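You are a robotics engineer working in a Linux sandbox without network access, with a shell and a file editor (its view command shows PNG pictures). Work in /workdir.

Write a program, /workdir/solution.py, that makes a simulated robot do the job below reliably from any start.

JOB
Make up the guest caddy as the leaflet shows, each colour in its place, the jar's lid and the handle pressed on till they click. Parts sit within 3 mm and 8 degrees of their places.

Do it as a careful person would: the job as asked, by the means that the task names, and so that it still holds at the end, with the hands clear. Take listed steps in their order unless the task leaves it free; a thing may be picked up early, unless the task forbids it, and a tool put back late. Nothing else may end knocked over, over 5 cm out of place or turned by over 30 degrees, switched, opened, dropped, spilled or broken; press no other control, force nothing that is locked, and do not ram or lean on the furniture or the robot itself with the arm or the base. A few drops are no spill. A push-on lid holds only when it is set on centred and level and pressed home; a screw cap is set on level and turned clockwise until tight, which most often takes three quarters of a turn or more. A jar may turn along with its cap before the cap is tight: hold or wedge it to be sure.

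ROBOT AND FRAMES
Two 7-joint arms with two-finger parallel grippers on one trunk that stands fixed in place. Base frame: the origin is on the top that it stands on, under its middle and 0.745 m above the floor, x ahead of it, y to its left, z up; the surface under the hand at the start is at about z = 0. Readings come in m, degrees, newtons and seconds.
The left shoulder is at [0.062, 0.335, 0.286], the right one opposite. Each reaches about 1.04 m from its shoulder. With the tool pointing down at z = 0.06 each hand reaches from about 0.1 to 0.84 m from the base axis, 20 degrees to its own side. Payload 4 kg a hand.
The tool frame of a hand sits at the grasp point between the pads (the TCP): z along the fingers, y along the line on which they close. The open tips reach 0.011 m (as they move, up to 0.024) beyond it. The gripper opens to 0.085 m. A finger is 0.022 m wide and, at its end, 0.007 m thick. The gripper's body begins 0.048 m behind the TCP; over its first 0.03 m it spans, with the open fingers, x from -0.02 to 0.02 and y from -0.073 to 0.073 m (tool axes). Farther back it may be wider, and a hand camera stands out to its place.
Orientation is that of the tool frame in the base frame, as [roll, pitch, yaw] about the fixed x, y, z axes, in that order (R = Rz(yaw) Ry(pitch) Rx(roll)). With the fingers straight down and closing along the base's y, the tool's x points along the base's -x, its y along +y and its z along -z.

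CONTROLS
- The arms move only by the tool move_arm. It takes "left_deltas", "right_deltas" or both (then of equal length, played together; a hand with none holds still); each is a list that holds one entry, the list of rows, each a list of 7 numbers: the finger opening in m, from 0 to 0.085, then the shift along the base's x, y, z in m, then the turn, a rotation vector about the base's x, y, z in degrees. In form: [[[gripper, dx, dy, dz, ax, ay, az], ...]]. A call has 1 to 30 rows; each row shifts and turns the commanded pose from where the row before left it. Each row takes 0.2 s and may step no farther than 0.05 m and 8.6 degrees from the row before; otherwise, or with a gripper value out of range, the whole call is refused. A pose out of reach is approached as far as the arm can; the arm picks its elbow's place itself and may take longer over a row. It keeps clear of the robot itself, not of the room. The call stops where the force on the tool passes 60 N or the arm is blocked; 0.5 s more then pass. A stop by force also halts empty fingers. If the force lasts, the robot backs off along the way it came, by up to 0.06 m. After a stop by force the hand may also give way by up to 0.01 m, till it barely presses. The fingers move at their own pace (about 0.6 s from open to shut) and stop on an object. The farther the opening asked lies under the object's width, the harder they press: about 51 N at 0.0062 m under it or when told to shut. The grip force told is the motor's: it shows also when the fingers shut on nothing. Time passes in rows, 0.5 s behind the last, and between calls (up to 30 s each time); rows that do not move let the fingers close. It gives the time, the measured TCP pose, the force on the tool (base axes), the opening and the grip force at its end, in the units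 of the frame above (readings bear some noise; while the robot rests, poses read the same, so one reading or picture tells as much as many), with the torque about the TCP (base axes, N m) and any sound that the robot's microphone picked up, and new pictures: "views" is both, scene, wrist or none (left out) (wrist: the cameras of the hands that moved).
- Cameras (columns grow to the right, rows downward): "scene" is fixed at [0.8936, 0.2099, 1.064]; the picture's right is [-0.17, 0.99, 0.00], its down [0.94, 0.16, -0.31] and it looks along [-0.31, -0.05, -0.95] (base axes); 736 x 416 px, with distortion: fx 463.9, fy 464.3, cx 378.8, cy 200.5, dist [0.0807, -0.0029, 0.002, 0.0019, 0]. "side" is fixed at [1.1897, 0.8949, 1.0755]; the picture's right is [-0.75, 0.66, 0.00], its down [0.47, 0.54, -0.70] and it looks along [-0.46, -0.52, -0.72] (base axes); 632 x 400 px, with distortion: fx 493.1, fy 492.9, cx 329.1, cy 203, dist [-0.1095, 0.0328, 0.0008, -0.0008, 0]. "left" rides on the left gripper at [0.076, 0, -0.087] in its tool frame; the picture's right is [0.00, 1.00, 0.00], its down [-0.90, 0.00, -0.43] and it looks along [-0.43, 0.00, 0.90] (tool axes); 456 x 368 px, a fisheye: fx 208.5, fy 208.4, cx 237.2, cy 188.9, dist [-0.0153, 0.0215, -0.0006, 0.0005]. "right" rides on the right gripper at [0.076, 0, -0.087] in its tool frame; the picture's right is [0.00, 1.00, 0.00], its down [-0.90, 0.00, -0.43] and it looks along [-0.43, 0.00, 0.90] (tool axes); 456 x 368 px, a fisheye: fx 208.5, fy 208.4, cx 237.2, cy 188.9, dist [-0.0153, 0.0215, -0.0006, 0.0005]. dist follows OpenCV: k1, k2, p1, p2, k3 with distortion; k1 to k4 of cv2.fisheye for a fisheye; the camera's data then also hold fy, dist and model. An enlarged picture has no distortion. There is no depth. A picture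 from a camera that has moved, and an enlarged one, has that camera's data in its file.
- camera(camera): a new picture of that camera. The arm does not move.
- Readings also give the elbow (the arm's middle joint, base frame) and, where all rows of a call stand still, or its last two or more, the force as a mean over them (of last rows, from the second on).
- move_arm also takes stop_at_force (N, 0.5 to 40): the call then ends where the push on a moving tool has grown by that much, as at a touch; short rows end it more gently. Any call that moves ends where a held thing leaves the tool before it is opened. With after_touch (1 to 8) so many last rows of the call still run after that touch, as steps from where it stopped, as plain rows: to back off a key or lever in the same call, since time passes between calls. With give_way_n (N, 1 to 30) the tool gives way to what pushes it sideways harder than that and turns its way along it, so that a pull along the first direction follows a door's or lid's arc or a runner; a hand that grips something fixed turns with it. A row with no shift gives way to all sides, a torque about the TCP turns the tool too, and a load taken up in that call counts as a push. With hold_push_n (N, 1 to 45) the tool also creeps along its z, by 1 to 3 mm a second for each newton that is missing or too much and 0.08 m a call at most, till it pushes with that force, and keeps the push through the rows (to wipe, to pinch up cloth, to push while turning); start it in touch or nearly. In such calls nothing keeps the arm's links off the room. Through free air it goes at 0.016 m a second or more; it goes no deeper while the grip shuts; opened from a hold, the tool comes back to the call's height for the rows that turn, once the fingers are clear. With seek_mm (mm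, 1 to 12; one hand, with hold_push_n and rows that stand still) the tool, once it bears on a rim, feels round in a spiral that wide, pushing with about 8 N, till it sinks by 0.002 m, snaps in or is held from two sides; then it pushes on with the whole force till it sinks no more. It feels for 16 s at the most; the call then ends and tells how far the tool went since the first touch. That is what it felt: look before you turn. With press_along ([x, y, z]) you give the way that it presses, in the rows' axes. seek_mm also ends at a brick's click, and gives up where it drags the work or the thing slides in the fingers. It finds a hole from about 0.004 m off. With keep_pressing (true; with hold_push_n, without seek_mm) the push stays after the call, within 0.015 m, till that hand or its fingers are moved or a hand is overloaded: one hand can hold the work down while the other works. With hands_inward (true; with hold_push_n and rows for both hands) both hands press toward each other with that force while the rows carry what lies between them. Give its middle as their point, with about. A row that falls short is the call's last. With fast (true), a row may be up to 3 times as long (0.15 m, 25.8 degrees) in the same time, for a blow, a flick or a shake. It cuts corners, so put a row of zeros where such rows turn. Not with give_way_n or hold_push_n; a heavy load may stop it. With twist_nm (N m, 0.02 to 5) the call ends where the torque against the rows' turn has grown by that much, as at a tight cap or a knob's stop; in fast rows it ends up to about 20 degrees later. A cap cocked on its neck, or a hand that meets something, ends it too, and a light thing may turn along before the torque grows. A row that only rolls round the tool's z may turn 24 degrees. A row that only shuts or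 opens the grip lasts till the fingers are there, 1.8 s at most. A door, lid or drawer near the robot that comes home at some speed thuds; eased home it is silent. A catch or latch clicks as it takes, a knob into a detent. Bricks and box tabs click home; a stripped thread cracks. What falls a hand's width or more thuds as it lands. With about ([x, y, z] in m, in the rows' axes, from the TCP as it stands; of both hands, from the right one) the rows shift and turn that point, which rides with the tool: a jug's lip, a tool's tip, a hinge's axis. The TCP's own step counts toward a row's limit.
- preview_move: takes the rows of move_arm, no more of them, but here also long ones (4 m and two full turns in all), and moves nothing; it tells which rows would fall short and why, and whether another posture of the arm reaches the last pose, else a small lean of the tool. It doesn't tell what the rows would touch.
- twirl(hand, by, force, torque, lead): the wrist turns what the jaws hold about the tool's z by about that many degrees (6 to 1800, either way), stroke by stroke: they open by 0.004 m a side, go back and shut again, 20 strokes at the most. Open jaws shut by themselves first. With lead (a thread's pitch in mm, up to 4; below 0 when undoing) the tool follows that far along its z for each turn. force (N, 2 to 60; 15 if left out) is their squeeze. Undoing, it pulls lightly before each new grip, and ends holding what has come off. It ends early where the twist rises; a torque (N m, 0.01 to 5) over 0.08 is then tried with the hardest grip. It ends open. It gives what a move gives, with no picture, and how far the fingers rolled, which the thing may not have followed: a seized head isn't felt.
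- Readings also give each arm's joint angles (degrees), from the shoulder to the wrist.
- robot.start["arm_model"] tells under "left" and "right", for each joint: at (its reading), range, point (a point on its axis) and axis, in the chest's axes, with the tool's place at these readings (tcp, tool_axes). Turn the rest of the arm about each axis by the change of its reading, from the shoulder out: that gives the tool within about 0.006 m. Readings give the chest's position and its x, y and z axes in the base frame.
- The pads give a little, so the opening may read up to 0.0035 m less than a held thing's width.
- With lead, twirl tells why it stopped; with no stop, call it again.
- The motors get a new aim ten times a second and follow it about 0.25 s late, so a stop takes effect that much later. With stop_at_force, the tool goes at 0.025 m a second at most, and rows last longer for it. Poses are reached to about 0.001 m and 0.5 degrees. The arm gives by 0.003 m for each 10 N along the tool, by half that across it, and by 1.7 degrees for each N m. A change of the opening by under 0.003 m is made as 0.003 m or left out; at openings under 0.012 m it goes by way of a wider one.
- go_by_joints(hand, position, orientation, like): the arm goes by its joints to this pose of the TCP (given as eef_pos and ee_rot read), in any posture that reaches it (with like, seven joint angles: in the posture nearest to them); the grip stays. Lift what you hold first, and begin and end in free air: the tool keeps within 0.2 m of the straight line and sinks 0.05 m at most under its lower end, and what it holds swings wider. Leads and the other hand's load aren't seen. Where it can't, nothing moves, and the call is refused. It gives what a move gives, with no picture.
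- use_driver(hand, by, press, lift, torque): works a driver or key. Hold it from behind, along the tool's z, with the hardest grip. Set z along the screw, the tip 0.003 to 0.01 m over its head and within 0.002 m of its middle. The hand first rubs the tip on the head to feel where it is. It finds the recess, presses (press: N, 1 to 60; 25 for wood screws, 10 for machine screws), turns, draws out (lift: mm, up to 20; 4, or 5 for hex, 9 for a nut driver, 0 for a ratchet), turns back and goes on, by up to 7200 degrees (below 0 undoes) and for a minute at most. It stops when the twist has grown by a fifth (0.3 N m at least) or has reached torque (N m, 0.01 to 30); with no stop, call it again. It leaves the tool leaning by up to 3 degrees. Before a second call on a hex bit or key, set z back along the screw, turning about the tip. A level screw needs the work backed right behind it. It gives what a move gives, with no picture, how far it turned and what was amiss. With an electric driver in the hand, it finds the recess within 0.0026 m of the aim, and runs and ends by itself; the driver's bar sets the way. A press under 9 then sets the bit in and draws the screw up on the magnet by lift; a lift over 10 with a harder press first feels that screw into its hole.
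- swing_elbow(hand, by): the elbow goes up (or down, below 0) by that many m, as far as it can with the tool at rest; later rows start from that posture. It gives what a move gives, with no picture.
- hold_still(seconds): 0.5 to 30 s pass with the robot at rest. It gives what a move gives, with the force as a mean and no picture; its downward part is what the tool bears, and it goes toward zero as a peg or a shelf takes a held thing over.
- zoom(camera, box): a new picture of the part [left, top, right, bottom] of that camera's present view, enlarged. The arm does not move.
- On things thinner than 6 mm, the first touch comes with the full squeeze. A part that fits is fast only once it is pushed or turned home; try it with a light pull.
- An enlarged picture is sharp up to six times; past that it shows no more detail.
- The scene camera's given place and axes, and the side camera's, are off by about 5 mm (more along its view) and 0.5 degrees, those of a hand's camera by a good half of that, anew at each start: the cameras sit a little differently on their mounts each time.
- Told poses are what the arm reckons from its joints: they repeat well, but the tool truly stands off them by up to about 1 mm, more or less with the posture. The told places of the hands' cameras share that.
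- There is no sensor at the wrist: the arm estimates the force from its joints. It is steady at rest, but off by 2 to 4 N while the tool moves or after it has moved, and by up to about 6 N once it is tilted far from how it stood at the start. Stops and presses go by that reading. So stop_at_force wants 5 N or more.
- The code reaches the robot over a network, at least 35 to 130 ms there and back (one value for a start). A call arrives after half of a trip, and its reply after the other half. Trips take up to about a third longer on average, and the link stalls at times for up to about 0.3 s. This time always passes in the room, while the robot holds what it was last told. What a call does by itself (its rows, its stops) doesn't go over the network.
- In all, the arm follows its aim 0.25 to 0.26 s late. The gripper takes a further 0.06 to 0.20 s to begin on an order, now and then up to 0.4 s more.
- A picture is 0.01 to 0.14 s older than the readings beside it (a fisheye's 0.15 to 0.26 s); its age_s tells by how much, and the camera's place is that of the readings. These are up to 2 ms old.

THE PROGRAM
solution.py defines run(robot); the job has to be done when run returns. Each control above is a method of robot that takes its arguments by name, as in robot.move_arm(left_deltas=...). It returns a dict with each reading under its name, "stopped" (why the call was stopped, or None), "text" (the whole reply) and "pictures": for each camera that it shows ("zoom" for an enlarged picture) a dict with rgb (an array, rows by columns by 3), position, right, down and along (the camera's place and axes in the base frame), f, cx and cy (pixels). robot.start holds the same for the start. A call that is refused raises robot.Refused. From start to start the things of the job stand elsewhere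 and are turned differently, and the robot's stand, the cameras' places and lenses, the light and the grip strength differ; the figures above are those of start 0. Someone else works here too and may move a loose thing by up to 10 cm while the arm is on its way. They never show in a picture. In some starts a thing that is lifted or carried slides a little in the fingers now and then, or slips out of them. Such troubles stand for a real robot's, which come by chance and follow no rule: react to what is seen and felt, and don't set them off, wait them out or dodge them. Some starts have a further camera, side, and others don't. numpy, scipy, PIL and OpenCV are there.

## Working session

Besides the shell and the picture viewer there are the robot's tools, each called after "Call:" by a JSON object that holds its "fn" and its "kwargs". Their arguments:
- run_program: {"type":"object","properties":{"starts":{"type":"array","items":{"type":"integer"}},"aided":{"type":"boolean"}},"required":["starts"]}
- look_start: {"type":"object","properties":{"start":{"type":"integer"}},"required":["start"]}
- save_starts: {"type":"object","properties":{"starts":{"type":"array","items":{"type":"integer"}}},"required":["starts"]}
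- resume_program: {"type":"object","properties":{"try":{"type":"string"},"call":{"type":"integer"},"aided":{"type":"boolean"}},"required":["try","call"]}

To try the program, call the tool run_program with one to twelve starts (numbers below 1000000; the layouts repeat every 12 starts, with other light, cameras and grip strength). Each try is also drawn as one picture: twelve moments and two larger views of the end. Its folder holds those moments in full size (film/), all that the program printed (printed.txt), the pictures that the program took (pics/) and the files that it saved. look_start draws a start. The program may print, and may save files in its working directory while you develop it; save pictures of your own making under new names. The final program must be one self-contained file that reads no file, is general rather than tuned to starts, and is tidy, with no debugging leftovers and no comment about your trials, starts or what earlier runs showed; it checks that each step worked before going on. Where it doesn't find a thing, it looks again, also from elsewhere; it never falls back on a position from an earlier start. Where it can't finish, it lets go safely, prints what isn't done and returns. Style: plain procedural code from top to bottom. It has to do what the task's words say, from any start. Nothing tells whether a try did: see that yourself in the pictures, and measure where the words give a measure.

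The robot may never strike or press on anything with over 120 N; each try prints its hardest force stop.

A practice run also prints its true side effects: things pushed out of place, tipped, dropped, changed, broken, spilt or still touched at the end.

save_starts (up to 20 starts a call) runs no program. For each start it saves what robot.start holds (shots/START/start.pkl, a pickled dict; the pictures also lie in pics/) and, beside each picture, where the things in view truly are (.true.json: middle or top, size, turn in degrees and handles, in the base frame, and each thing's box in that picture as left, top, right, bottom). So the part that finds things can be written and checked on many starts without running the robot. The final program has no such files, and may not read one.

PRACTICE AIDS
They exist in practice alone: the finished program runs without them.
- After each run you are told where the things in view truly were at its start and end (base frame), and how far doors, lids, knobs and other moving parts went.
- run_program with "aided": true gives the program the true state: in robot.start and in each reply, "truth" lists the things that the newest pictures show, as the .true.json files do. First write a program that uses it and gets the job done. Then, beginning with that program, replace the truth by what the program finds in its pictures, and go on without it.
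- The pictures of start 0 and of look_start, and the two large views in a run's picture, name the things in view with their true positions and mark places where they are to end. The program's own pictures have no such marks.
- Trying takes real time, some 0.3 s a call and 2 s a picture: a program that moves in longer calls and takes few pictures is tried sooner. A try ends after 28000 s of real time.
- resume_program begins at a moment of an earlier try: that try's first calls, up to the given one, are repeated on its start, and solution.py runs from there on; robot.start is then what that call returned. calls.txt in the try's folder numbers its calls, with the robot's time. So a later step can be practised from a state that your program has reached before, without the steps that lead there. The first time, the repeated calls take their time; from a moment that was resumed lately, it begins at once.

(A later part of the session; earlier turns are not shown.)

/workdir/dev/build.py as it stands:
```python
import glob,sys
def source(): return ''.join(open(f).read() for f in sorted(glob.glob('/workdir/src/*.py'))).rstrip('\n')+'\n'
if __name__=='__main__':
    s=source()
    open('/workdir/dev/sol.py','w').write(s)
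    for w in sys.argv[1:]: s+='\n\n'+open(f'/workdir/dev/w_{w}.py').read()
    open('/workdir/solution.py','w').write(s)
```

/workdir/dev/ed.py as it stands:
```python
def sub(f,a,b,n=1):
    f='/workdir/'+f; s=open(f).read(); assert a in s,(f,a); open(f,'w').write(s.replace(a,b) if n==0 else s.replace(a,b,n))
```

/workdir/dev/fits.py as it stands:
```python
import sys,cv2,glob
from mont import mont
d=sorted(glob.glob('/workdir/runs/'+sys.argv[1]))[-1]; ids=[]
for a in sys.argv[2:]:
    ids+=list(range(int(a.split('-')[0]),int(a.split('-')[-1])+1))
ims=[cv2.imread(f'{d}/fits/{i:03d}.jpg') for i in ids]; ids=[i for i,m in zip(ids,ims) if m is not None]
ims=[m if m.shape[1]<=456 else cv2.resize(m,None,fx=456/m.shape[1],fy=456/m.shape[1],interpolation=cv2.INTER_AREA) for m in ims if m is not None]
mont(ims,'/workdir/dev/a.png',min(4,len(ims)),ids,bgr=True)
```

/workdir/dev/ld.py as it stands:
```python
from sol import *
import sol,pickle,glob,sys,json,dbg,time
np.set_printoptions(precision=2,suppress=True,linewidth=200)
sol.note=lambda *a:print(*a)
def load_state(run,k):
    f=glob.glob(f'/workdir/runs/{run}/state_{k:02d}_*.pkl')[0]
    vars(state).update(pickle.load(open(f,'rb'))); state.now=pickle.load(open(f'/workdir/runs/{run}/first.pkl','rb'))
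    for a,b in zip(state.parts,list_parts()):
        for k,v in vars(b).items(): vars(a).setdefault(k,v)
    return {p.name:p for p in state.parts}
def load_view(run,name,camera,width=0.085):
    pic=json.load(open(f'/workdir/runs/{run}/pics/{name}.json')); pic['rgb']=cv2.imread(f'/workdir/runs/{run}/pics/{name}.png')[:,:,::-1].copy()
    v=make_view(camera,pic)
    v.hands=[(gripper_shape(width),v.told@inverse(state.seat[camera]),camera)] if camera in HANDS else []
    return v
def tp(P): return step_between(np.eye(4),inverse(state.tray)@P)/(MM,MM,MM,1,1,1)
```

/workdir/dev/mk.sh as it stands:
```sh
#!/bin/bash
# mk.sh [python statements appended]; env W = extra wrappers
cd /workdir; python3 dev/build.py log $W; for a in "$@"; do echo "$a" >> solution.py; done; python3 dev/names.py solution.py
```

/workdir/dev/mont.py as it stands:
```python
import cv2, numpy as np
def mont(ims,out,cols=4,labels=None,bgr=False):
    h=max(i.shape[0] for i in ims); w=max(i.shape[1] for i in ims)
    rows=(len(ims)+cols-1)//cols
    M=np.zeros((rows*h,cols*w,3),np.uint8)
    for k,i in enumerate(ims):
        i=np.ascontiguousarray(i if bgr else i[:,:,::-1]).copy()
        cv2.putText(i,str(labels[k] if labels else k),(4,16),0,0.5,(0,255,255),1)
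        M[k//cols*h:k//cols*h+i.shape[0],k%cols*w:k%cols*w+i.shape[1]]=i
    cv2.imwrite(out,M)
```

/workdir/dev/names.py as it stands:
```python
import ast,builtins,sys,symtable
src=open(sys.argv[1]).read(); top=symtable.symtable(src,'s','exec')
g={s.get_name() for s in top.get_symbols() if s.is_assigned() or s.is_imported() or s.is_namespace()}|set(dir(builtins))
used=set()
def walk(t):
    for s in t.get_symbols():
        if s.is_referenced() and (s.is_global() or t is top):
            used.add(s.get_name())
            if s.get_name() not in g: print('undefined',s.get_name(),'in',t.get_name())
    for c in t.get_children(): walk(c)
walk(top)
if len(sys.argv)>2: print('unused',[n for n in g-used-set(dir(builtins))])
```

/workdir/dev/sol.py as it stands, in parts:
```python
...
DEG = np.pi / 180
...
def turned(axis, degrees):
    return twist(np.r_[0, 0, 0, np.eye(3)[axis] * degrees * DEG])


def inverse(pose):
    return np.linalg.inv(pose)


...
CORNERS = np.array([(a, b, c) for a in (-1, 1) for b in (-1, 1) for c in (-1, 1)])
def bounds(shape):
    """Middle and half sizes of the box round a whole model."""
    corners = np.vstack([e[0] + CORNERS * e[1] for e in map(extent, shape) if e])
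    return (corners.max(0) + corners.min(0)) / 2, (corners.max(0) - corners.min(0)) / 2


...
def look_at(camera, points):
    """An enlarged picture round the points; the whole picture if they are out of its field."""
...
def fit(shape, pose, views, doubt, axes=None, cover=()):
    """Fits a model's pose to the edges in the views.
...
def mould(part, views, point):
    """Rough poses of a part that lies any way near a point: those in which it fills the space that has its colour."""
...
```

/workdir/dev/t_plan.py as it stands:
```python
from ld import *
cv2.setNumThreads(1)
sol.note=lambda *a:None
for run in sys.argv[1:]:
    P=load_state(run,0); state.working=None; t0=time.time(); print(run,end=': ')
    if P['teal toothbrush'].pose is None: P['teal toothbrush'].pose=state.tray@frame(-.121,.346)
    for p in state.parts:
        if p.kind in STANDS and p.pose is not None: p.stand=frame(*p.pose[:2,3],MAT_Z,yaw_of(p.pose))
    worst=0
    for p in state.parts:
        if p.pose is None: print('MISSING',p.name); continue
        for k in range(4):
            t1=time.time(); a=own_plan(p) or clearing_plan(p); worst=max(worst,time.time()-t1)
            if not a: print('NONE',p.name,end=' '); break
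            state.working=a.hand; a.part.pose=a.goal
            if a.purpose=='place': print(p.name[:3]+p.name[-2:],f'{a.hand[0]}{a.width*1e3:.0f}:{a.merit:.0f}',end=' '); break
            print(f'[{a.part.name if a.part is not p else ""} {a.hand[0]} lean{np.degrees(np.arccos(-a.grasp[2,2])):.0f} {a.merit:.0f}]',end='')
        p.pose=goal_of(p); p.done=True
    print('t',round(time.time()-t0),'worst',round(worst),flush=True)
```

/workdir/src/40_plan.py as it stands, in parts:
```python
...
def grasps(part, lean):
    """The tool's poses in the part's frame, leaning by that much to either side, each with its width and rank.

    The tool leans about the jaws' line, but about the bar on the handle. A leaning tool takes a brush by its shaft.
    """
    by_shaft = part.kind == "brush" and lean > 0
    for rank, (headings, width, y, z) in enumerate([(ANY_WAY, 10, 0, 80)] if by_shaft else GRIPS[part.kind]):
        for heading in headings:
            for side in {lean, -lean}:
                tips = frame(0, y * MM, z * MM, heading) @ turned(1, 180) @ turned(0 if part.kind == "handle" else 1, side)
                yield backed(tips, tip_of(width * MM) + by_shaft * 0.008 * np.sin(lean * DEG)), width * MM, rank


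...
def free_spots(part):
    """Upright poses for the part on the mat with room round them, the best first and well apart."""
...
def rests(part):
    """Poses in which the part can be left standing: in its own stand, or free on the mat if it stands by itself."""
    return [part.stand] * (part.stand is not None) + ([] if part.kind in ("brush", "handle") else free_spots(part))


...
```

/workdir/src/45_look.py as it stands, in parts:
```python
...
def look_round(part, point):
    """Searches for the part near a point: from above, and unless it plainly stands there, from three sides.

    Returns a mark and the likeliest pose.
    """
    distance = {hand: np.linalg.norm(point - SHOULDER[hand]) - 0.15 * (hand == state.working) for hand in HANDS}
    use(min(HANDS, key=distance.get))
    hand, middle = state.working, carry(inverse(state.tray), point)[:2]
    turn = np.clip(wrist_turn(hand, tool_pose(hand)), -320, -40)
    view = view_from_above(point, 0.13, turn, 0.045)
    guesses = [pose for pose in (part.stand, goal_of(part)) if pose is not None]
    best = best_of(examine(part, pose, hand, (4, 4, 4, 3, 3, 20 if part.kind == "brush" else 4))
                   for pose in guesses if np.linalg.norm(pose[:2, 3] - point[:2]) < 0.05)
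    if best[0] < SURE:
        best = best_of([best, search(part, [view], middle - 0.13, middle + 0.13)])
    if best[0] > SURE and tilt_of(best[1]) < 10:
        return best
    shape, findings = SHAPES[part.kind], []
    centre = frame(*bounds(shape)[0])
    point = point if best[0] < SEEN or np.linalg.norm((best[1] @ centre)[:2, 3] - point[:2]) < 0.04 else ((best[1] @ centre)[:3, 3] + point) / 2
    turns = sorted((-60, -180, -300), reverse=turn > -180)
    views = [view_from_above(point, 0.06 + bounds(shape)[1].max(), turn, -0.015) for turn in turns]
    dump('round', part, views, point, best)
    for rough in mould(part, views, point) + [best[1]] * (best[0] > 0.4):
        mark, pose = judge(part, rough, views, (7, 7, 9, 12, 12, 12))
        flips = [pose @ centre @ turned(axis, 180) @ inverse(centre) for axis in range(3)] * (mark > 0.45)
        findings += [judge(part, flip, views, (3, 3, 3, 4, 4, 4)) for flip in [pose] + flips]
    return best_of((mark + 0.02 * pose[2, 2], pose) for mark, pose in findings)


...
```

```bash
cd /workdir/dev && cat > e1.py <<'E'
from ed import sub
sub('src/40_plan.py','''        for heading in headings:
            for side in {lean, -lean}:
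''','''        z = max(z, 2.3 + 11 * np.sin(lean * DEG))
        for heading in headings:
            for side in {lean, -lean}:
''')
E
python3 e1.py; ./mk.sh; python3 t_plan.py 019_start17 019_start18
```

```text
019_start17: loner r6:15 lefer r6:15 riger l6:14 lefck l58:16 rigck l58:16 toock l58:16 soash l82:14 grele l27:15 yelle l22:14 blule l27:16 [ l lean15 15]pinle l27:16 teash l9:16 redsh l9:15 jarar l56:14 soaap r40:15 [ l lean15 15]jarid l55:16 oraon l55:16 whion l55:16 hanle l18:15 t 7 worst 2
019_start18: loner r6:15 lefer r6:14 riger l6:13 lefck l58:16 rigck l58:16 [ l lean0 15]toock l58:16 [ l lean0 14]soash l82:13 grele l27:16 yelle l27:15 blule l27:15 pinle l27:16 teash l9:16 redsh l9:14 jarar l56:14 soaap r40:15 [ l lean15 14]jarid l55:16 oraon l55:16 whion l55:14 hanle l18:15 t 5 worst 1
```

```bash
cd /workdir/dev && cat > sm.py <<'E'
import sys,re,glob,os,numpy as np
def nums(l): return np.array([float(x) for x in re.findall(r'-?\d+\.?\d*(?:e-?\d+)?',l[l.rfind('['):])])
for pat in sys.argv[1:]:
  for d in sorted(glob.glob('/workdir/runs/'+pat+'*'),key=lambda s:(s.split('_start')[0],int(s.split('start')[-1]))):
    try: L=open(d+'/log.txt').read().split('\n')
    except Exception: continue
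    out=[];step='';places=[];last=0;lastp='';snaps=[];end=''
    for l in L:
        l=re.sub(r'\s+',' ',l).replace('[ ','['); t=l.split(' ',1)[-1]; show=False
        if t.startswith('STEP'): step=t[5:].split(' t ')[0]; lastp=''
        elif t.startswith('plan'):
            p='place' if ' place ' in t else 'rest'; show=(lastp and (lastp,p)!=('rest','place')) or 'offer' in t or 'over' in t or step not in t; lastp=p
        elif t.startswith('fit'):
            w=t.split(); s=float(t[:t.find('[')].split()[-1]); v=nums(t)
            if w[2] in('true_hand_camera','see_tray'): show=s<.65
            elif w[2]=='grip': show=s<.72 or np.abs(v[:3]).max()>4.5 or np.abs(v[3:5]).max()>2
            elif w[2]=='look_round': show=False
            else: show=s<.7 or np.abs(v[:3]).max()>2 or np.abs(v[3:]).max()>2
        elif t.startswith('PLACE'):
            v=nums(t[:t.find(']')+1]); show=np.abs(v[:2]).max()>2 or abs(v[2])>2; places.append(v[:3])
        elif t.startswith('put'): show='off' in t and not(-2.2<float(t.split('short ')[-1].split()[0])<2.6)
        elif t.startswith('press'): last=nums(t[:t.find(']')+1])[2]
        elif t.startswith('!'):
            show='touch' not in t and 'snap' not in t
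            if 'snap' in t: snaps.append(round(last))
        elif t.startswith('found'): show='False' in t or float(t[:t.find('[')].split()[-1])<.75
        elif t.startswith('grip'): show='carton' in step and not 1.5<float(t.split()[-1])<7
        elif t.startswith('search'): show=False
        elif t.startswith('END'): end=t
        elif t.strip(): show=True
        if show: out.append(f'  <{step[:14]}> '+l[:170])
    P=np.array(places) if places else np.zeros((1,3))
    print(d.split('/')[-1],'placed',len(places),'max',np.abs(P).max(0).round(1),'snaps',snaps,end,open(d+'/printed.txt').read().strip()[:200]); 
    if out: print('\n'.join(out[:int(os.environ.get('N',14))]))
E
./mk.sh
```

```text
(no output)
```

Call:
{"fn": "run_program", "kwargs": {"starts": [12,15]}}

```text
start 12: the program crashed; ended at 189 s after 99 calls; force stops 0; side effects: guest long is still touched; picture: runs/020_start12/film.png
truly, at the start (base frame, m): long divider middle [0.668, 0.21, 0.029], turned 90.0 degrees; short divider middle [0.605, -0.045, 0.029], turned 90.0 degrees; short divider middle [0.605, 0.465, 0.029], turned 90.0 degrees; bottle block middle [0.437, 0.005, 0.034], turned 90.0 degrees; bottle block middle [0.437, 0.415, 0.034], turned 90.0 degrees; toothbrush block middle [0.437, -0.095, 0.034], turned 90.0 degrees; soap dish middle [0.667, -0.11, 0.034], turned 174.0 degrees; lavender soap middle [0.665, -0.03, 0.023], turned 90.0 degrees; travel shampoo bottle middle [0.562, -0.194, 0.054], turned 146.0 degrees; travel conditioner bottle middle [0.688, 0.553, 0.054], turned 137.0 degrees; travel body wash bottle middle [0.644, -0.179, 0.054], turned -74.0 degrees; travel lotion bottle middle [0.492, -0.188, 0.054], turned -65.0 degrees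; travel toothbrush middle [0.428, 0.554, 0.076], turned 90.0 degrees; travel toothbrush middle [0.478, 0.602, 0.076], turned 90.0 degrees; bath cap carton middle [0.437, 0.502, 0.047], turned 90.0 degrees; nail kit carton middle [0.522, 0.406, 0.047], turned 90.0 degrees
truly, at the end (base frame, m): long divider middle [0.545, 0.21, 0.083], turned 90.0 degrees; short divider middle [0.605, -0.045, 0.029], turned 90.0 degrees; short divider middle [0.605, 0.465, 0.029], turned 90.0 degrees; bottle block middle [0.437, 0.005, 0.034], turned 90.0 degrees; bottle block middle [0.437, 0.415, 0.034], turned 90.0 degrees; toothbrush block middle [0.437, -0.095, 0.034], turned 90.0 degrees; soap dish middle [0.667, -0.11, 0.034], turned 174.0 degrees; lavender soap middle [0.665, -0.03, 0.023], turned 90.0 degrees; travel shampoo bottle middle [0.562, -0.194, 0.054], turned 146.0 degrees; travel conditioner bottle middle [0.688, 0.553, 0.054], turned 138.0 degrees; travel body wash bottle middle [0.644, -0.179, 0.054], turned -74.0 degrees; travel lotion bottle middle [0.492, -0.188, 0.054], turned -65.0 degrees; travel toothbrush middle [0.428, 0.554, 0.076], turned 90.0 degrees; travel toothbrush middle [0.478, 0.602, 0.076], turned 90.0 degrees; bath cap carton middle [0.437, 0.502, 0.047], turned 90.0 degrees; nail kit carton middle [0.522, 0.406, 0.047], turned 90.0 degrees
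Traceback (most recent call last):
  File "solution.py", line 1792, in run
    try: _run(p)
         ~~~~^^^
  File "solution.py", line 1713, in run
    do_step(part)
    ~~~~~~~^^^^^^
  File "solution.py", line 1769, in do_step
    _step(part)
    ~~~~~^^^^^^
  File "solution.py", line 1625, in do_step
    carry_out(plan)
    ~~~~~~~~~^^^^^^
  File "solution.py", line 1565, in carry_out
    put(part, plan.goal, plan.purpose == "place")
    ~~~^^^^^^^^^^^^^^^^^^^^^^^^^^^^^^^^^^^^^^^^^^
  File "solution.py", line 1484, in put
    if not still_held(part) or measure_in_hand(part) > 14:
                               ~~~~~~~~~~~~~~~^^^^^^
  File "solution.py", line 1357, in measure_in_hand
    tries = [((3, 2, 20, 1.8, 6, 1.5), 0)] * (support < 0.88)
            ~~~~~~~~~~~~~~~~~~~~~~~~~~~~~~~^~~~~~~~~~~~~~~~~~
TypeError: can't multiply sequence by non-int of type 'numpy.bool'

start 15: the program crashed; ended at 175 s after 100 calls; force stops 0; side effects: guest long is still touched; picture: runs/020_start15/film.png
truly, at the start (base frame, m): long divider middle [0.668, 0.21, 0.029], turned 90.0 degrees; short divider middle [0.605, -0.045, 0.029], turned 90.0 degrees; short divider middle [0.605, 0.465, 0.029], turned 90.0 degrees; bottle block middle [0.437, 0.005, 0.034], turned 90.0 degrees; bottle block middle [0.437, 0.415, 0.034], turned 90.0 degrees; toothbrush block middle [0.437, -0.095, 0.034], turned 90.0 degrees; soap dish middle [0.539, -0.016, 0.034], turned 1.0 degrees; lavender soap middle [0.667, -0.11, 0.023], turned 110.0 degrees; travel shampoo bottle middle [0.547, -0.142, 0.054], turned -136.0 degrees; travel conditioner bottle middle [0.595, 0.607, 0.054], turned -160.0 degrees; travel body wash bottle middle [0.461, -0.181, 0.054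], turned 178.0 degrees; travel lotion bottle middle [0.617, -0.183, 0.054], turned 138.0 degrees; travel toothbrush middle [0.428, 0.554, 0.076], turned 90.0 degrees; travel toothbrush middle [0.478, 0.602, 0.076], turned 90.0 degrees; bath cap carton middle [0.437, 0.502, 0.047], turned 90.0 degrees; nail kit carton middle [0.658, 0.401, 0.047], turned -69.0 degrees
truly, at the end (base frame, m): long divider middle [0.545, 0.211, 0.083], turned 90.0 degrees; short divider middle [0.605, -0.045, 0.029], turned 90.0 degrees; short divider middle [0.605, 0.465, 0.029], turned 90.0 degrees; bottle block middle [0.437, 0.005, 0.034], turned 90.0 degrees; bottle block middle [0.437, 0.415, 0.034], turned 90.0 degrees; toothbrush block middle [0.437, -0.095, 0.034], turned 90.0 degrees; soap dish middle [0.539, -0.016, 0.034], turned 1.0 degrees; lavender soap middle [0.667, -0.11, 0.023], turned 110.0 degrees; travel shampoo bottle middle [0.547, -0.142, 0.054], turned -136.0 degrees; travel conditioner bottle middle [0.595, 0.607, 0.054], turned -160.0 degrees; travel body wash bottle middle [0.461, -0.181, 0.054], turned 178.0 degrees; travel lotion bottle middle [0.617, -0.183, 0.054], turned 138.0 degrees; travel toothbrush middle [0.428, 0.554, 0.076], turned 90.0 degrees; travel toothbrush middle [0.478, 0.602, 0.076], turned 90.0 degrees; bath cap carton middle [0.437, 0.502, 0.047], turned 90.0 degrees; nail kit carton middle [0.658, 0.401, 0.047], turned -69.0 degrees
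Traceback (most recent call last):
  File "solution.py", line 1792, in run
    try: _run(p)
         ~~~~^^^
  File "solution.py", line 1713, in run
    do_step(part)
    ~~~~~~~^^^^^^
  File "solution.py", line 1769, in do_step
    _step(part)
    ~~~~~^^^^^^
  File "solution.py", line 1625, in do_step
    carry_out(plan)
    ~~~~~~~~~^^^^^^
  File "solution.py", line 1565, in carry_out
    put(part, plan.goal, plan.purpose == "place")
    ~~~^^^^^^^^^^^^^^^^^^^^^^^^^^^^^^^^^^^^^^^^^^
  File "solution.py", line 1484, in put
    if not still_held(part) or measure_in_hand(part) > 14:
                               ~~~~~~~~~~~~~~~^^^^^^
  File "solution.py", line 1357, in measure_in_hand
    tries = [((3, 2, 20, 1.8, 6, 1.5), 0)] * (support < 0.88)
            ~~~~~~~~~~~~~~~~~~~~~~~~~~~~~~~^~~~~~~~~~~~~~~~~~
TypeError: can't multiply sequence by non-int of type 'numpy.bool'
```

```bash
cd /workdir/dev && cat > e1.py <<'E'
from ed import sub
sub('src/45_look.py','''    tries = [((3, 2, 20, 1.8, 6, 1.5), 0)] * (support < 0.88)
    tries += [((8, 2, 20, 2, 14, 2), swing) for swing in (0, -22, 22, -45, 45, -68, 68, -90, 90)]
    for doubt, swing in tries:
        if doubt[0] > 3 and support > 0.7:
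            break
        if doubt[0] > 3 and swing == 0:
            view = look_at(hand, pivot[:3, 3] + CORNERS * bounds(shape)[1].max() * 1.3)
        rough = pivot @ turned(1, swing) @ inverse(pivot) @ before
        found = fit(shape, rough, [view], doubt, pivot, cover)
        pose, support = found if found[1] > support + 0.08 else (pose, support)
''','''    if support < 0.88:
        slid = fit(shape, before, [view], (3, 2, 20, 1.8, 6, 1.5), pivot, cover)
        pose, support = slid if slid[1] > support + 0.08 else (pose, support)
    if support < 0.7:
        view = look_at(hand, pivot[:3, 3] + CORNERS * bounds(shape)[1].max() * 1.3)
        for swing in (0, -22, 22, -45, 45, -68, 68, -90, 90):
            swung = fit(shape, pivot @ turned(1, swing) @ inverse(pivot) @ before, [view], (8, 2, 20, 2, 14, 2), pivot, cover)
            pose, support = swung if swung[1] > support + 0.08 else (pose, support)
''')
sub('src/40_plan.py','''    return [part.stand] * (part.stand is not None) + ([] if part.kind in ("brush", "handle") else free_spots(part))''',
'''    stand = [] if part.stand is None else [part.stand]
    return stand if part.kind in ("brush", "handle") else stand + free_spots(part)''')
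sub('src/45_look.py','''mould(part, views, point) + [best[1]] * (best[0] > 0.4):''','''mould(part, views, point) + ([best[1]] if best[0] > 0.4 else []):''')
sub('src/45_look.py','''for axis in range(3)] * (mark > 0.45)''','''for axis in range(3) if mark > 0.45]''')
E
python3 e1.py; grep -n '\] \* (' ../src/*.py; cat ../runs/020_start12/log.txt | tail -12; ls ../runs/020_start12/*.pkl; ./mk.sh "RESUME='$(ls /workdir/runs/020_start12/state_00*)'"
```

```text
../src/10_shapes.py:232:        points.append(start + np.linspace(margin, 1 - margin, count)[:, None] * (end - start))
../src/30_motion.py:88:        if np.abs(miss[:3] * (1, 1, 0.5)).max() < within * MM and np.abs(miss[3:]).max() < within / 2:
../src/30_motion.py:185:            models += [(SHAPES[part.kind], part.pose)] * (part is not without)
  File "solution.py", line 1565, in carry_out
    put(part, plan.goal, plan.purpose == "place")
    ~~~^^^^^^^^^^^^^^^^^^^^^^^^^^^^^^^^^^^^^^^^^^
  File "solution.py", line 1484, in put
    if not still_held(part) or measure_in_hand(part) > 14:
                               ~~~~~~~~~~~~~~~^^^^^^
  File "solution.py", line 1357, in measure_in_hand
    tries = [((3, 2, 20, 1.8, 6, 1.5), 0)] * (support < 0.88)
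            ~~~~~~~~~~~~~~~~~~~~~~~~~~~~~~~^~~~~~~~~~~~~~~~~~
TypeError: can't multiply sequence by non-int of type 'numpy.bool'

[99] END real 196
../runs/020_start12/first.pkl
../runs/020_start12/state_00_call80.pkl
```

Call:
{"fn": "resume_program", "kwargs": {"try": "020_start12", "call": 80}}

```text
start 12: the program ran to its end; ended at 1146 s after 591 calls; force stops 0; side effects: none; picture: runs/021_start12/film.png
truly, at the start (base frame, m): long divider middle [0.668, 0.21, 0.029], turned 90.0 degrees; short divider middle [0.605, -0.045, 0.029], turned 90.0 degrees; short divider middle [0.605, 0.465, 0.029], turned 90.0 degrees; bottle block middle [0.437, 0.005, 0.034], turned 90.0 degrees; bottle block middle [0.437, 0.415, 0.034], turned 90.0 degrees; toothbrush block middle [0.437, -0.095, 0.034], turned 90.0 degrees; soap dish middle [0.667, -0.11, 0.034], turned 174.0 degrees; lavender soap middle [0.665, -0.03, 0.023], turned 90.0 degrees; travel shampoo bottle middle [0.562, -0.194, 0.054], turned 146.0 degrees; travel conditioner bottle middle [0.688, 0.553, 0.054], turned 137.0 degrees; travel body wash bottle middle [0.644, -0.179, 0.054], turned -74.0 degrees; travel lotion bottle middle [0.492, -0.188, 0.054], turned -65.0 degrees; travel toothbrush middle [0.428, 0.554, 0.076], turned 90.0 degrees; travel toothbrush middle [0.478, 0.602, 0.076], turned 90.0 degrees; bath cap carton middle [0.437, 0.502, 0.047], turned 90.0 degrees; nail kit carton middle [0.522, 0.406, 0.047], turned 90.0 degrees
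truly, at the end (base frame, m): long divider middle [0.545, 0.21, 0.035], turned 90.0 degrees; short divider middle [0.545, 0.177, 0.035], turned 180.0 degrees; short divider middle [0.545, 0.243, 0.035], turned -180.0 degrees; bottle block middle [0.513, 0.133, 0.04], turned 90.0 degrees; bottle block middle [0.512, 0.287, 0.04], turned 90.0 degrees; toothbrush block middle [0.512, 0.21, 0.04], turned 90.0 degrees; soap dish middle [0.579, 0.131, 0.04], turned -89.0 degrees; lavender soap middle [0.665, -0.03, 0.023], turned 90.0 degrees; travel shampoo bottle middle [0.512, 0.113, 0.06], turned 146.0 degrees; travel conditioner bottle middle [0.513, 0.153, 0.06], turned 139.0 degrees; travel body wash bottle middle [0.512, 0.267, 0.06], turned -74.0 degrees; travel lotion bottle middle [0.512, 0.307, 0.06], turned -69.0 degrees; travel toothbrush middle [0.538, 0.001, 0.017], turned 50.0 degrees; travel toothbrush middle [0.478, 0.602, 0.076], turned 90.0 degrees; bath cap carton middle [0.437, 0.502, 0.047], turned 90.0 degrees; nail kit carton middle [0.522, 0.406, 0.047], turned 90.0 degrees
Stopped: there is no way to take the teal toothbrush
Not done: teal toothbrush, red toothbrush, jar, soap, jar's lid, orange carton, white carton, handle
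```

```bash
cd /workdir && N=30 python3 dev/sm.py 021; grep -n -A40 "STEP teal" runs/021_start12/log.txt | cut -c1-170 | head -50
```

```text
021_start12 placed 11 max [1.5 0.5 1.5] snaps [] END real 1283 Stopped: there is no way to take the teal toothbrush
Not done: teal toothbrush, red toothbrush, jar, soap, jar's lid, orange carton, white carton, handle
  <soap dish> [306] put soap dish short 3.7493 off [-0.38 0.21 3.75 -0.21 0.25 0.07] [-1.7, -1.6, 3.6]
  <soap dish> [309] fit 37 measure_in_hand dish 0.9 [-0.07 0.02 4.69 0.28 -0.38 0.11]
  <green bottle> [345] fit 44 let_go bottle 0.6 [1.22 1.73 2.6 0.73 -0.51 -0. ]
  <yellow bottle> [370] fit 46 measure_in_hand bottle 0.77 [1.07 -0.6 2.18 -0.3 0.1 0. ]
  <yellow bottle> [370] fit 47 measure_in_hand bottle 0.91 [-0.23 -0.56 4.6 -0.32 0.63 0. ]
  <teal toothbrus> [479] fit 63 grip brush 0.62 [0.97 -1.21 0.67 0.22 0.22 -0.45]
  <teal toothbrus> [479] fit 65 grip brush 0.7 [-2.08 -1.52 0.54 0.21 0.09 -0.47]
  <teal toothbrus> [479] plan teal toothbrush place left 0.0092 0.0222 15.7803
  <teal toothbrus> [497] ! move_arm ['heard: thud', 'stopped in row 9 (left hand): the held thing left the tool']
  <teal toothbrus> [498] LOST teal toothbrush [-77.92 176.12 100.16 0.12 0.14 1.31]
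  <teal toothbrus> [516] dump round 1 teal toothbrush
  <teal toothbrus> [516] find_again teal toothbrush 0.9177 [-88.96 185.77 4.39 91.35 -54.34 144.68]
  <teal toothbrus> [516] plan teal toothbrush place left 0.01 0.023 8.1544
  <teal toothbrus> [518] arm near leaflet left 0.054 [-8.4, 72.3, -21.7, 29.3, 16.5, 117.2, 44.4]
  <teal toothbrus> [519] arm near leaflet left 0.054 [-8.4, 72.3, -21.8, 29.3, 16.5, 117.2, 44.4]
  <teal toothbrus> [529] doubted jar 0.303 [-103.63 -110.81 1.12 -0.04 -0.43 0.05]
  <teal toothbrus> [535] doubted orange carton 0.6074 [-72.17 -137.33 -11.13 0.87 -1.1 171.14]
  <teal toothbrus> [537] arm near leaflet left 0.0648 [-9.5, 69.4, -19.7, 39.9, 14.3, 109.4, 43.6]
  <teal toothbrus> [538] arm near leaflet left 0.0643 [-9.2, 69.5, -19.5, 39.6, 14.3, 109.5, 43.3]
  <teal toothbrus> [539] arm near leaflet left 0.064 [-9.4, 69.6, -19.6, 39.3, 14.1, 109.8, 43.7]
  <teal toothbrus> [540] arm near leaflet left 0.0643 [-9.1, 69.5, -19.4, 39.7, 14.3, 109.6, 43.4]
  <teal toothbrus> [541] arm near leaflet left 0.0643 [-9.3, 69.6, -19.4, 39.3, 14.0, 109.8, 43.4]
  <teal toothbrus> [542] arm near leaflet left 0.0632 [-9.1, 69.7, -19.3, 39.2, 14.2, 109.9, 43.7]
  <teal toothbrus> [543] arm near leaflet left 0.0704 [-10.5, 67.9, -19.5, 50.1, 14.0, 101.3, 42.2]
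  <teal toothbrus> [544] arm near leaflet left 0.0703 [-10.5, 68.0, -19.5, 50.0, 14.0, 101.4, 42.2]
  <teal toothbrus> [558] put teal toothbrush short 44.236 off [0.01 0.19 44.24 0.18 -0.06 -0. ] [-0.8, -1.9, 2.2]
  <teal toothbrus> [568] put teal toothbrush short 44.1323 off [0.63 0.06 44.13 0.14 0.01 0.25] [-1.2, -2.2, 1.2]
  <teal toothbrus> [578] put teal toothbrush short 44.243 off [0.56 0.17 44.24 0.11 0.07 0.04] [-2.6, -1.1, 2.6]
  <teal toothbrus> [590] put teal toothbrush short 30.8538 off [0.47 -0.14 30.85 -0.11 -0.12 0.17] [-0.3, -1.4, 2.3]
  <teal toothbrus> [599] put teal toothbrush short 30.8262 off [0.08 0.25 30.83 0.11 -0.23 -0.14] [-1.3, -2.8, 1.9]
127:[469] STEP teal toothbrush t 804.0 real 851
128-[469] plan teal toothbrush place left 0.0092 0.0222 13.5362
129-[479]    fit 63 grip brush 0.62 [ 0.97 -1.21  0.67  0.22  0.22 -0.45]
130-[479]    fit 64 grip brush 0.78 [-2.19 -0.15 -1.    0.06 -0.18 -1.36]
131-[479]    fit 65 grip brush 0.7 [-2.08 -1.52  0.54  0.21  0.09 -0.47]
132-[479]    fit 66 grip brush 0.77 [-0.   -0.02  0.27  0.06  0.03 -2.34]
133-[479] plan teal toothbrush place left 0.0092 0.0222 15.7803
134-[487]    fit 67 grip brush 0.89 [ 0.42  0.22 -0.11 -0.02 -0.09  0.08]
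135-[495] grip 9.9 28.1
136-[497]   ! move_arm ['heard: thud', 'stopped in row 9 (left hand): the held thing left the tool']
137-[498] LOST teal toothbrush [-77.92 176.12 100.16   0.12   0.14   1.31]
138-[502]     search teal toothbrush 0.2784 0.6554 [-21.8  147.32   0.77  -0.75   0.59 -20.73]
139-[503]     search teal toothbrush 0.4197 0.8239 [  19.29  118.01    4.88 -108.91   27.62  106.94]
140-[516] dump round 1 teal toothbrush
141-[516] find_again teal toothbrush 0.9177 [-88.96 185.77   4.39  91.35 -54.34 144.68]
142-[516] plan teal toothbrush place left 0.01 0.023 8.1544
143-[518]   arm near leaflet left 0.054 [-8.4, 72.3, -21.7, 29.3, 16.5, 117.2, 44.4]
144-[519]   arm near leaflet left 0.054 [-8.4, 72.3, -21.8, 29.3, 16.5, 117.2, 44.4]
145-[524]     search jar 0.1369 0.327 [-144.78  183.15   -0.61    0.01    0.17    0.  ]
146-[525]     search jar 0.1278 0.3711 [-126.1   166.02   -0.32    0.1     0.08   -0.  ]
147-[526]     search jar 0.2196 0.3419 [-113.63  233.45   -4.96    0.14    0.84   -0.  ]
148-[527]     search jar 0.175 0.3509 [-98.87 227.13   0.11   0.25   0.42  -0.  ]
149-[528]     search jar 0.1489 0.3094 [-78.9  206.49   5.1    0.36  -0.17   0.  ]
150-[529]     search jar 0.1351 0.0 [-137.43  243.77    1.55    0.     -0.      0.  ]
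151-[529]   doubted jar 0.303 [-103.63 -110.81    1.12   -0.04   -0.43    0.05]
152-[530]     search orange carton 0.5598 0.4228 [-107.42  293.13    0.1    -0.15    0.24   -0.13]
153-[531]     search orange carton 0.3013 0.6321 [-179.86  156.42  -11.43    0.33   -0.73  171.21]
154-[532]     search orange carton 0.1988 0.3368 [-125.67  294.24   -3.01   -0.39    0.09  138.22]
155-[533]     search orange carton 0.1834 0.625 [-112.15  280.98    0.14   -0.14   -0.18  146.94]
156-[534]     search orange carton 0.1408 0.4692 [-225.23  354.4   -17.04    0.1    -0.18  147.04]
157-[535]     search orange carton 0.1196 0.525 [-142.19  308.02    0.84   -0.      0.03  131.86]
158-[535]   doubted orange carton 0.6074 [ -72.17 -137.33  -11.13    0.87   -1.1   171.14]
159-[536]    fit 68 grip brush 0.86 [-0.64  0.75  0.61  0.05 -0.01 -0.17]
160-[537]   arm near leaflet left 0.0648 [-9.5, 69.4, -19.7, 39.9, 14.3, 109.4, 43.6]
161-[538]   arm near leaflet left 0.0643 [-9.2, 69.5, -19.5, 39.6, 14.3, 109.5, 43.3]
162-[539]   arm near leaflet left 0.064 [-9.4, 69.6, -19.6, 39.3, 14.1, 109.8, 43.7]
163-[540]   arm near leaflet left 0.0643 [-9.1, 69.5, -19.4, 39.7, 14.3, 109.6, 43.4]
164-[541]   arm near leaflet left 0.0643 [-9.3, 69.6, -19.4, 39.3, 14.0, 109.8, 43.4]
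165-[542]   arm near leaflet left 0.0632 [-9.1, 69.7, -19.3, 39.2, 14.2, 109.9, 43.7]
166-[543]   arm near leaflet left 0.0704 [-10.5, 67.9, -19.5, 50.1, 14.0, 101.3, 42.2]
167-[544]   arm near leaflet left 0.0703 [-10.5, 68.0, -19.5, 50.0, 14.0, 101.4, 42.2]
```

View /workdir/runs/021_start12/film.png

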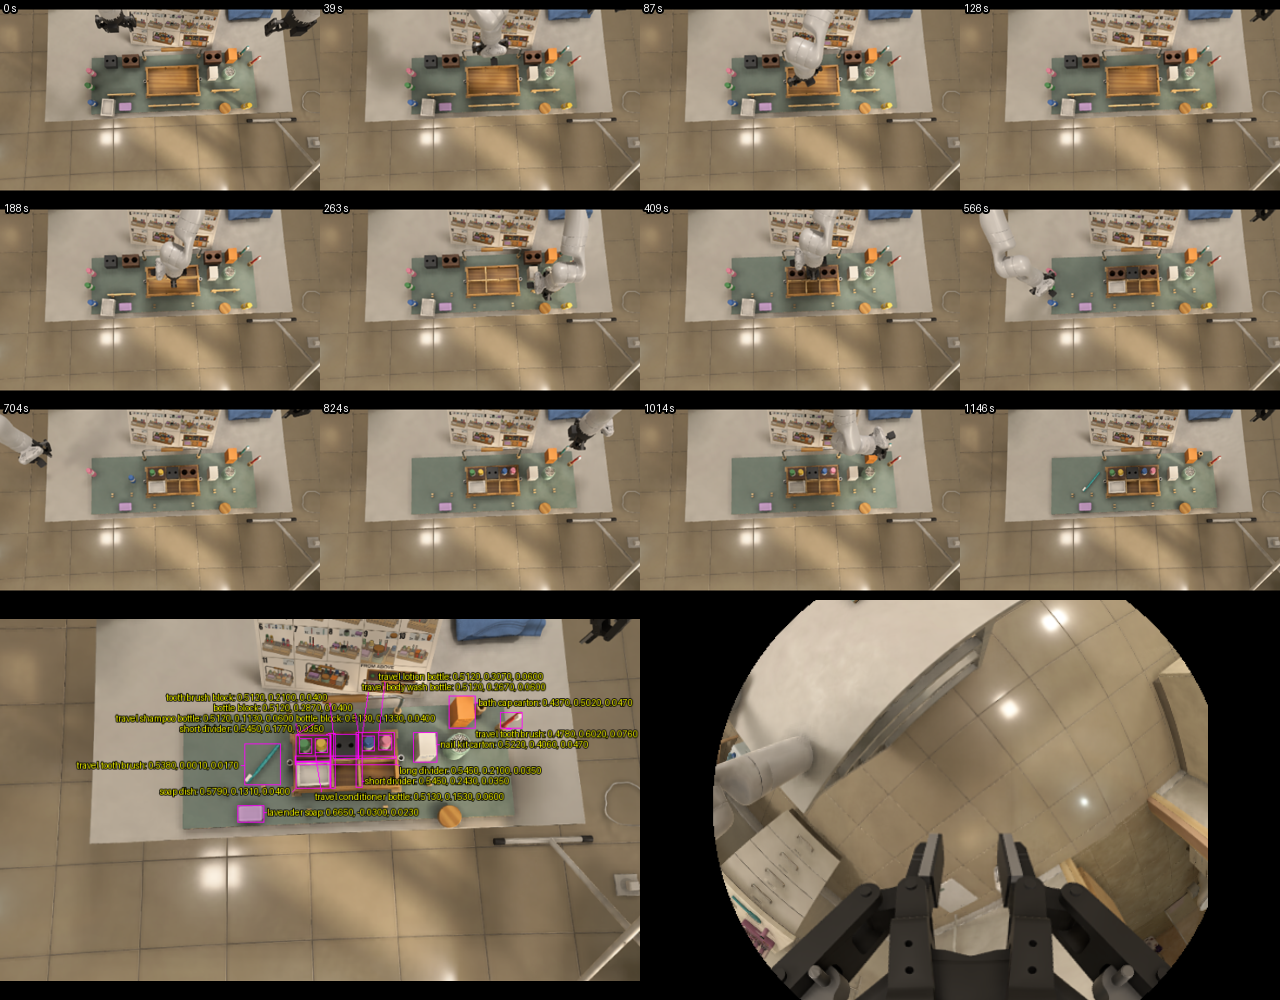

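```bash
cd /workdir && tail -n +168 runs/021_start12/log.txt | cut -c1-170 | grep -v "search\|arm near" | head -60; cd dev; python3 fits.py 021_start12 68-79
```

```text
[544] grip 8.7 27.9
[551]    fit 69 measure_in_hand brush 0.86 [ 0.34  1.02 -0.3   0.36 -0.21  0.34]
[551]    fit 70 measure_in_hand brush 0.87 [ 0.65  0.94 -1.04  0.3  -0.52  0.27]
[552]    fit 71 measure_host brush block 0.89 [-0.35 -0.03 -0.21 -0.   -0.   -0.15]
[558]   ! move_arm ['stopped in row 7 (left hand): touch']
[558] put teal toothbrush short 44.236 off [ 0.01  0.19 44.24  0.18 -0.06 -0.  ] [-0.8, -1.9, 2.2]
[561]    fit 72 measure_in_hand brush 0.84 [ 0.29  0.05 -0.11  0.23 -0.03  0.09]
[561]    fit 73 measure_in_hand brush 0.85 [ 0.42  0.04 -0.31  0.21 -0.08  0.1 ]
[562]    fit 74 measure_host brush block 0.7 [ 0.18  0.07  0.18 -0.03 -0.   -0.1 ]
[568]   ! move_arm ['stopped in row 7 (left hand): touch']
[568] put teal toothbrush short 44.1323 off [ 0.63  0.06 44.13  0.14  0.01  0.25] [-1.2, -2.2, 1.2]
[571]    fit 75 measure_in_hand brush 0.85 [ 0.21 -0.04  0.01  0.2  -0.13  0.02]
[571]    fit 76 measure_in_hand brush 0.84 [ 0.18 -0.03 -0.02  0.21 -0.19  0.02]
[572]    fit 77 measure_host brush block 0.82 [-0.05 -0.12  0.24 -0.03  0.    0.07]
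[578]   ! move_arm ['stopped in row 7 (left hand): touch']
[578] put teal toothbrush short 44.243 off [ 0.56  0.17 44.24  0.11  0.07  0.04] [-2.6, -1.1, 2.6]
[584]    fit 78 measure_in_hand brush 0.84 [ 0.07  0.37  0.12  0.08 -0.01 -0.03]
[584]    fit 79 measure_in_hand brush 0.85 [-0.04  0.35  0.51  0.12  0.22 -0.01]
[590]   ! move_arm ['stopped in row 6 (left hand): touch']
[590] put teal toothbrush short 30.8538 off [ 0.47 -0.14 30.85 -0.11 -0.12  0.17] [-0.3, -1.4, 2.3]
[593]    fit 80 measure_in_hand brush 0.77 [ 0.15 -0.11  0.39  0.1  -0.23 -0.05]
[593]    fit 81 measure_in_hand brush 0.79 [-0.19 -0.06  1.01  0.14 -0.19 -0.  ]
[599]   ! move_arm ['stopped in row 6 (left hand): touch']
[599] put teal toothbrush short 30.8262 off [ 0.08  0.25 30.83  0.11 -0.23 -0.14] [-1.3, -2.8, 1.9]
[602]    fit 82 measure_in_hand brush 0.79 [ 0.06  0.05  0.31  0.01 -0.06 -0.1 ]
[602]    fit 83 measure_in_hand brush 0.82 [-0.17  0.09  0.68 -0.01 -0.09 -0.09]
[605]   ! move_arm ['stopped in row 6 (left hand): touch']
[605] put teal toothbrush short 30.3659 off [ 0.06 -0.07 30.37  0.15  0.09 -0.  ] [-1.7, -1.6, 3.4]
[609]    fit 84 measure_in_hand brush 0.79 [-0.01 -0.14  0.16 -0.04 -0.21 -0.15]
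[609]    fit 85 measure_in_hand brush 0.8 [-0.21 -0.15  0.32 -0.01 -0.4  -0.11]
[615]   ! move_arm ['stopped in row 6 (left hand): touch']
[615] put teal toothbrush short 30.3894 off [-0.13  0.53 30.39  0.25  0.05  0.04] [-0.6, -0.3, 2.9]
[618]    fit 86 measure_in_hand brush 0.77 [ 0.06  0.18  0.12 -0.   -0.11 -0.04]
[618]    fit 87 measure_in_hand brush 0.78 [-0.02  0.16  0.18  0.02 -0.18 -0.04]
[624]   ! move_arm ['stopped in row 6 (left hand): touch']
[624] put teal toothbrush short 30.5718 off [ 0.6   0.12 30.57 -0.14  0.26 -0.18] [-0.7, 0.0, 0.5]
[627]    fit 88 measure_in_hand brush 0.79 [ 0.   -0.05  0.13  0.28  0.08  0.1 ]
[627]    fit 89 measure_in_hand brush 0.77 [-0.08 -0.03  0.3   0.22  0.12  0.07]
[633]   ! move_arm ['stopped in row 6 (left hand): touch']
[633] put teal toothbrush short 30.4632 off [ 0.    0.11 30.46 -0.07 -0.02  0.18] [-1.4, -1.8, 1.8]
[637]   ! move_arm ['stopped in row 16 (left hand): touch']
[641]    fit 90 let_go brush 0.41 [ 0.07  0.07  0.    0.2  -0.14 -0.24]
[641]    fit 91 let_go brush 0.42 [ 2.41  0.96 -3.65  0.62 -0.22 -0.88]
[641]    fit 92 let_go brush 0.66 [ 0.55 -0.41 -0.06  0.02  0.24  3.69]
[641] plan teal toothbrush rest left 0.01 0.023 14.477
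[648]    fit 93 grip brush 0.22 [ 3.06  3.56 -0.06  0.06  0.03 -7.58]
[648]    fit 94 grip brush 0.26 [-0.02  1.73 -0.09 -0.24  0.   12.23]
[648]    fit 95 grip brush 0.16 [-15.14  19.84   0.46  -0.19  -0.16   6.12]
[648]    fit 96 grip brush 0.22 [-0.14 -0.95 -0.03  0.11 -0.01 -0.  ]
[669] dump round 2 teal toothbrush
[669] find_again teal toothbrush 0.8677 [ -53.9  -166.72    1.95  -36.64   95.85  -92.64]
[671] END real 1283
```

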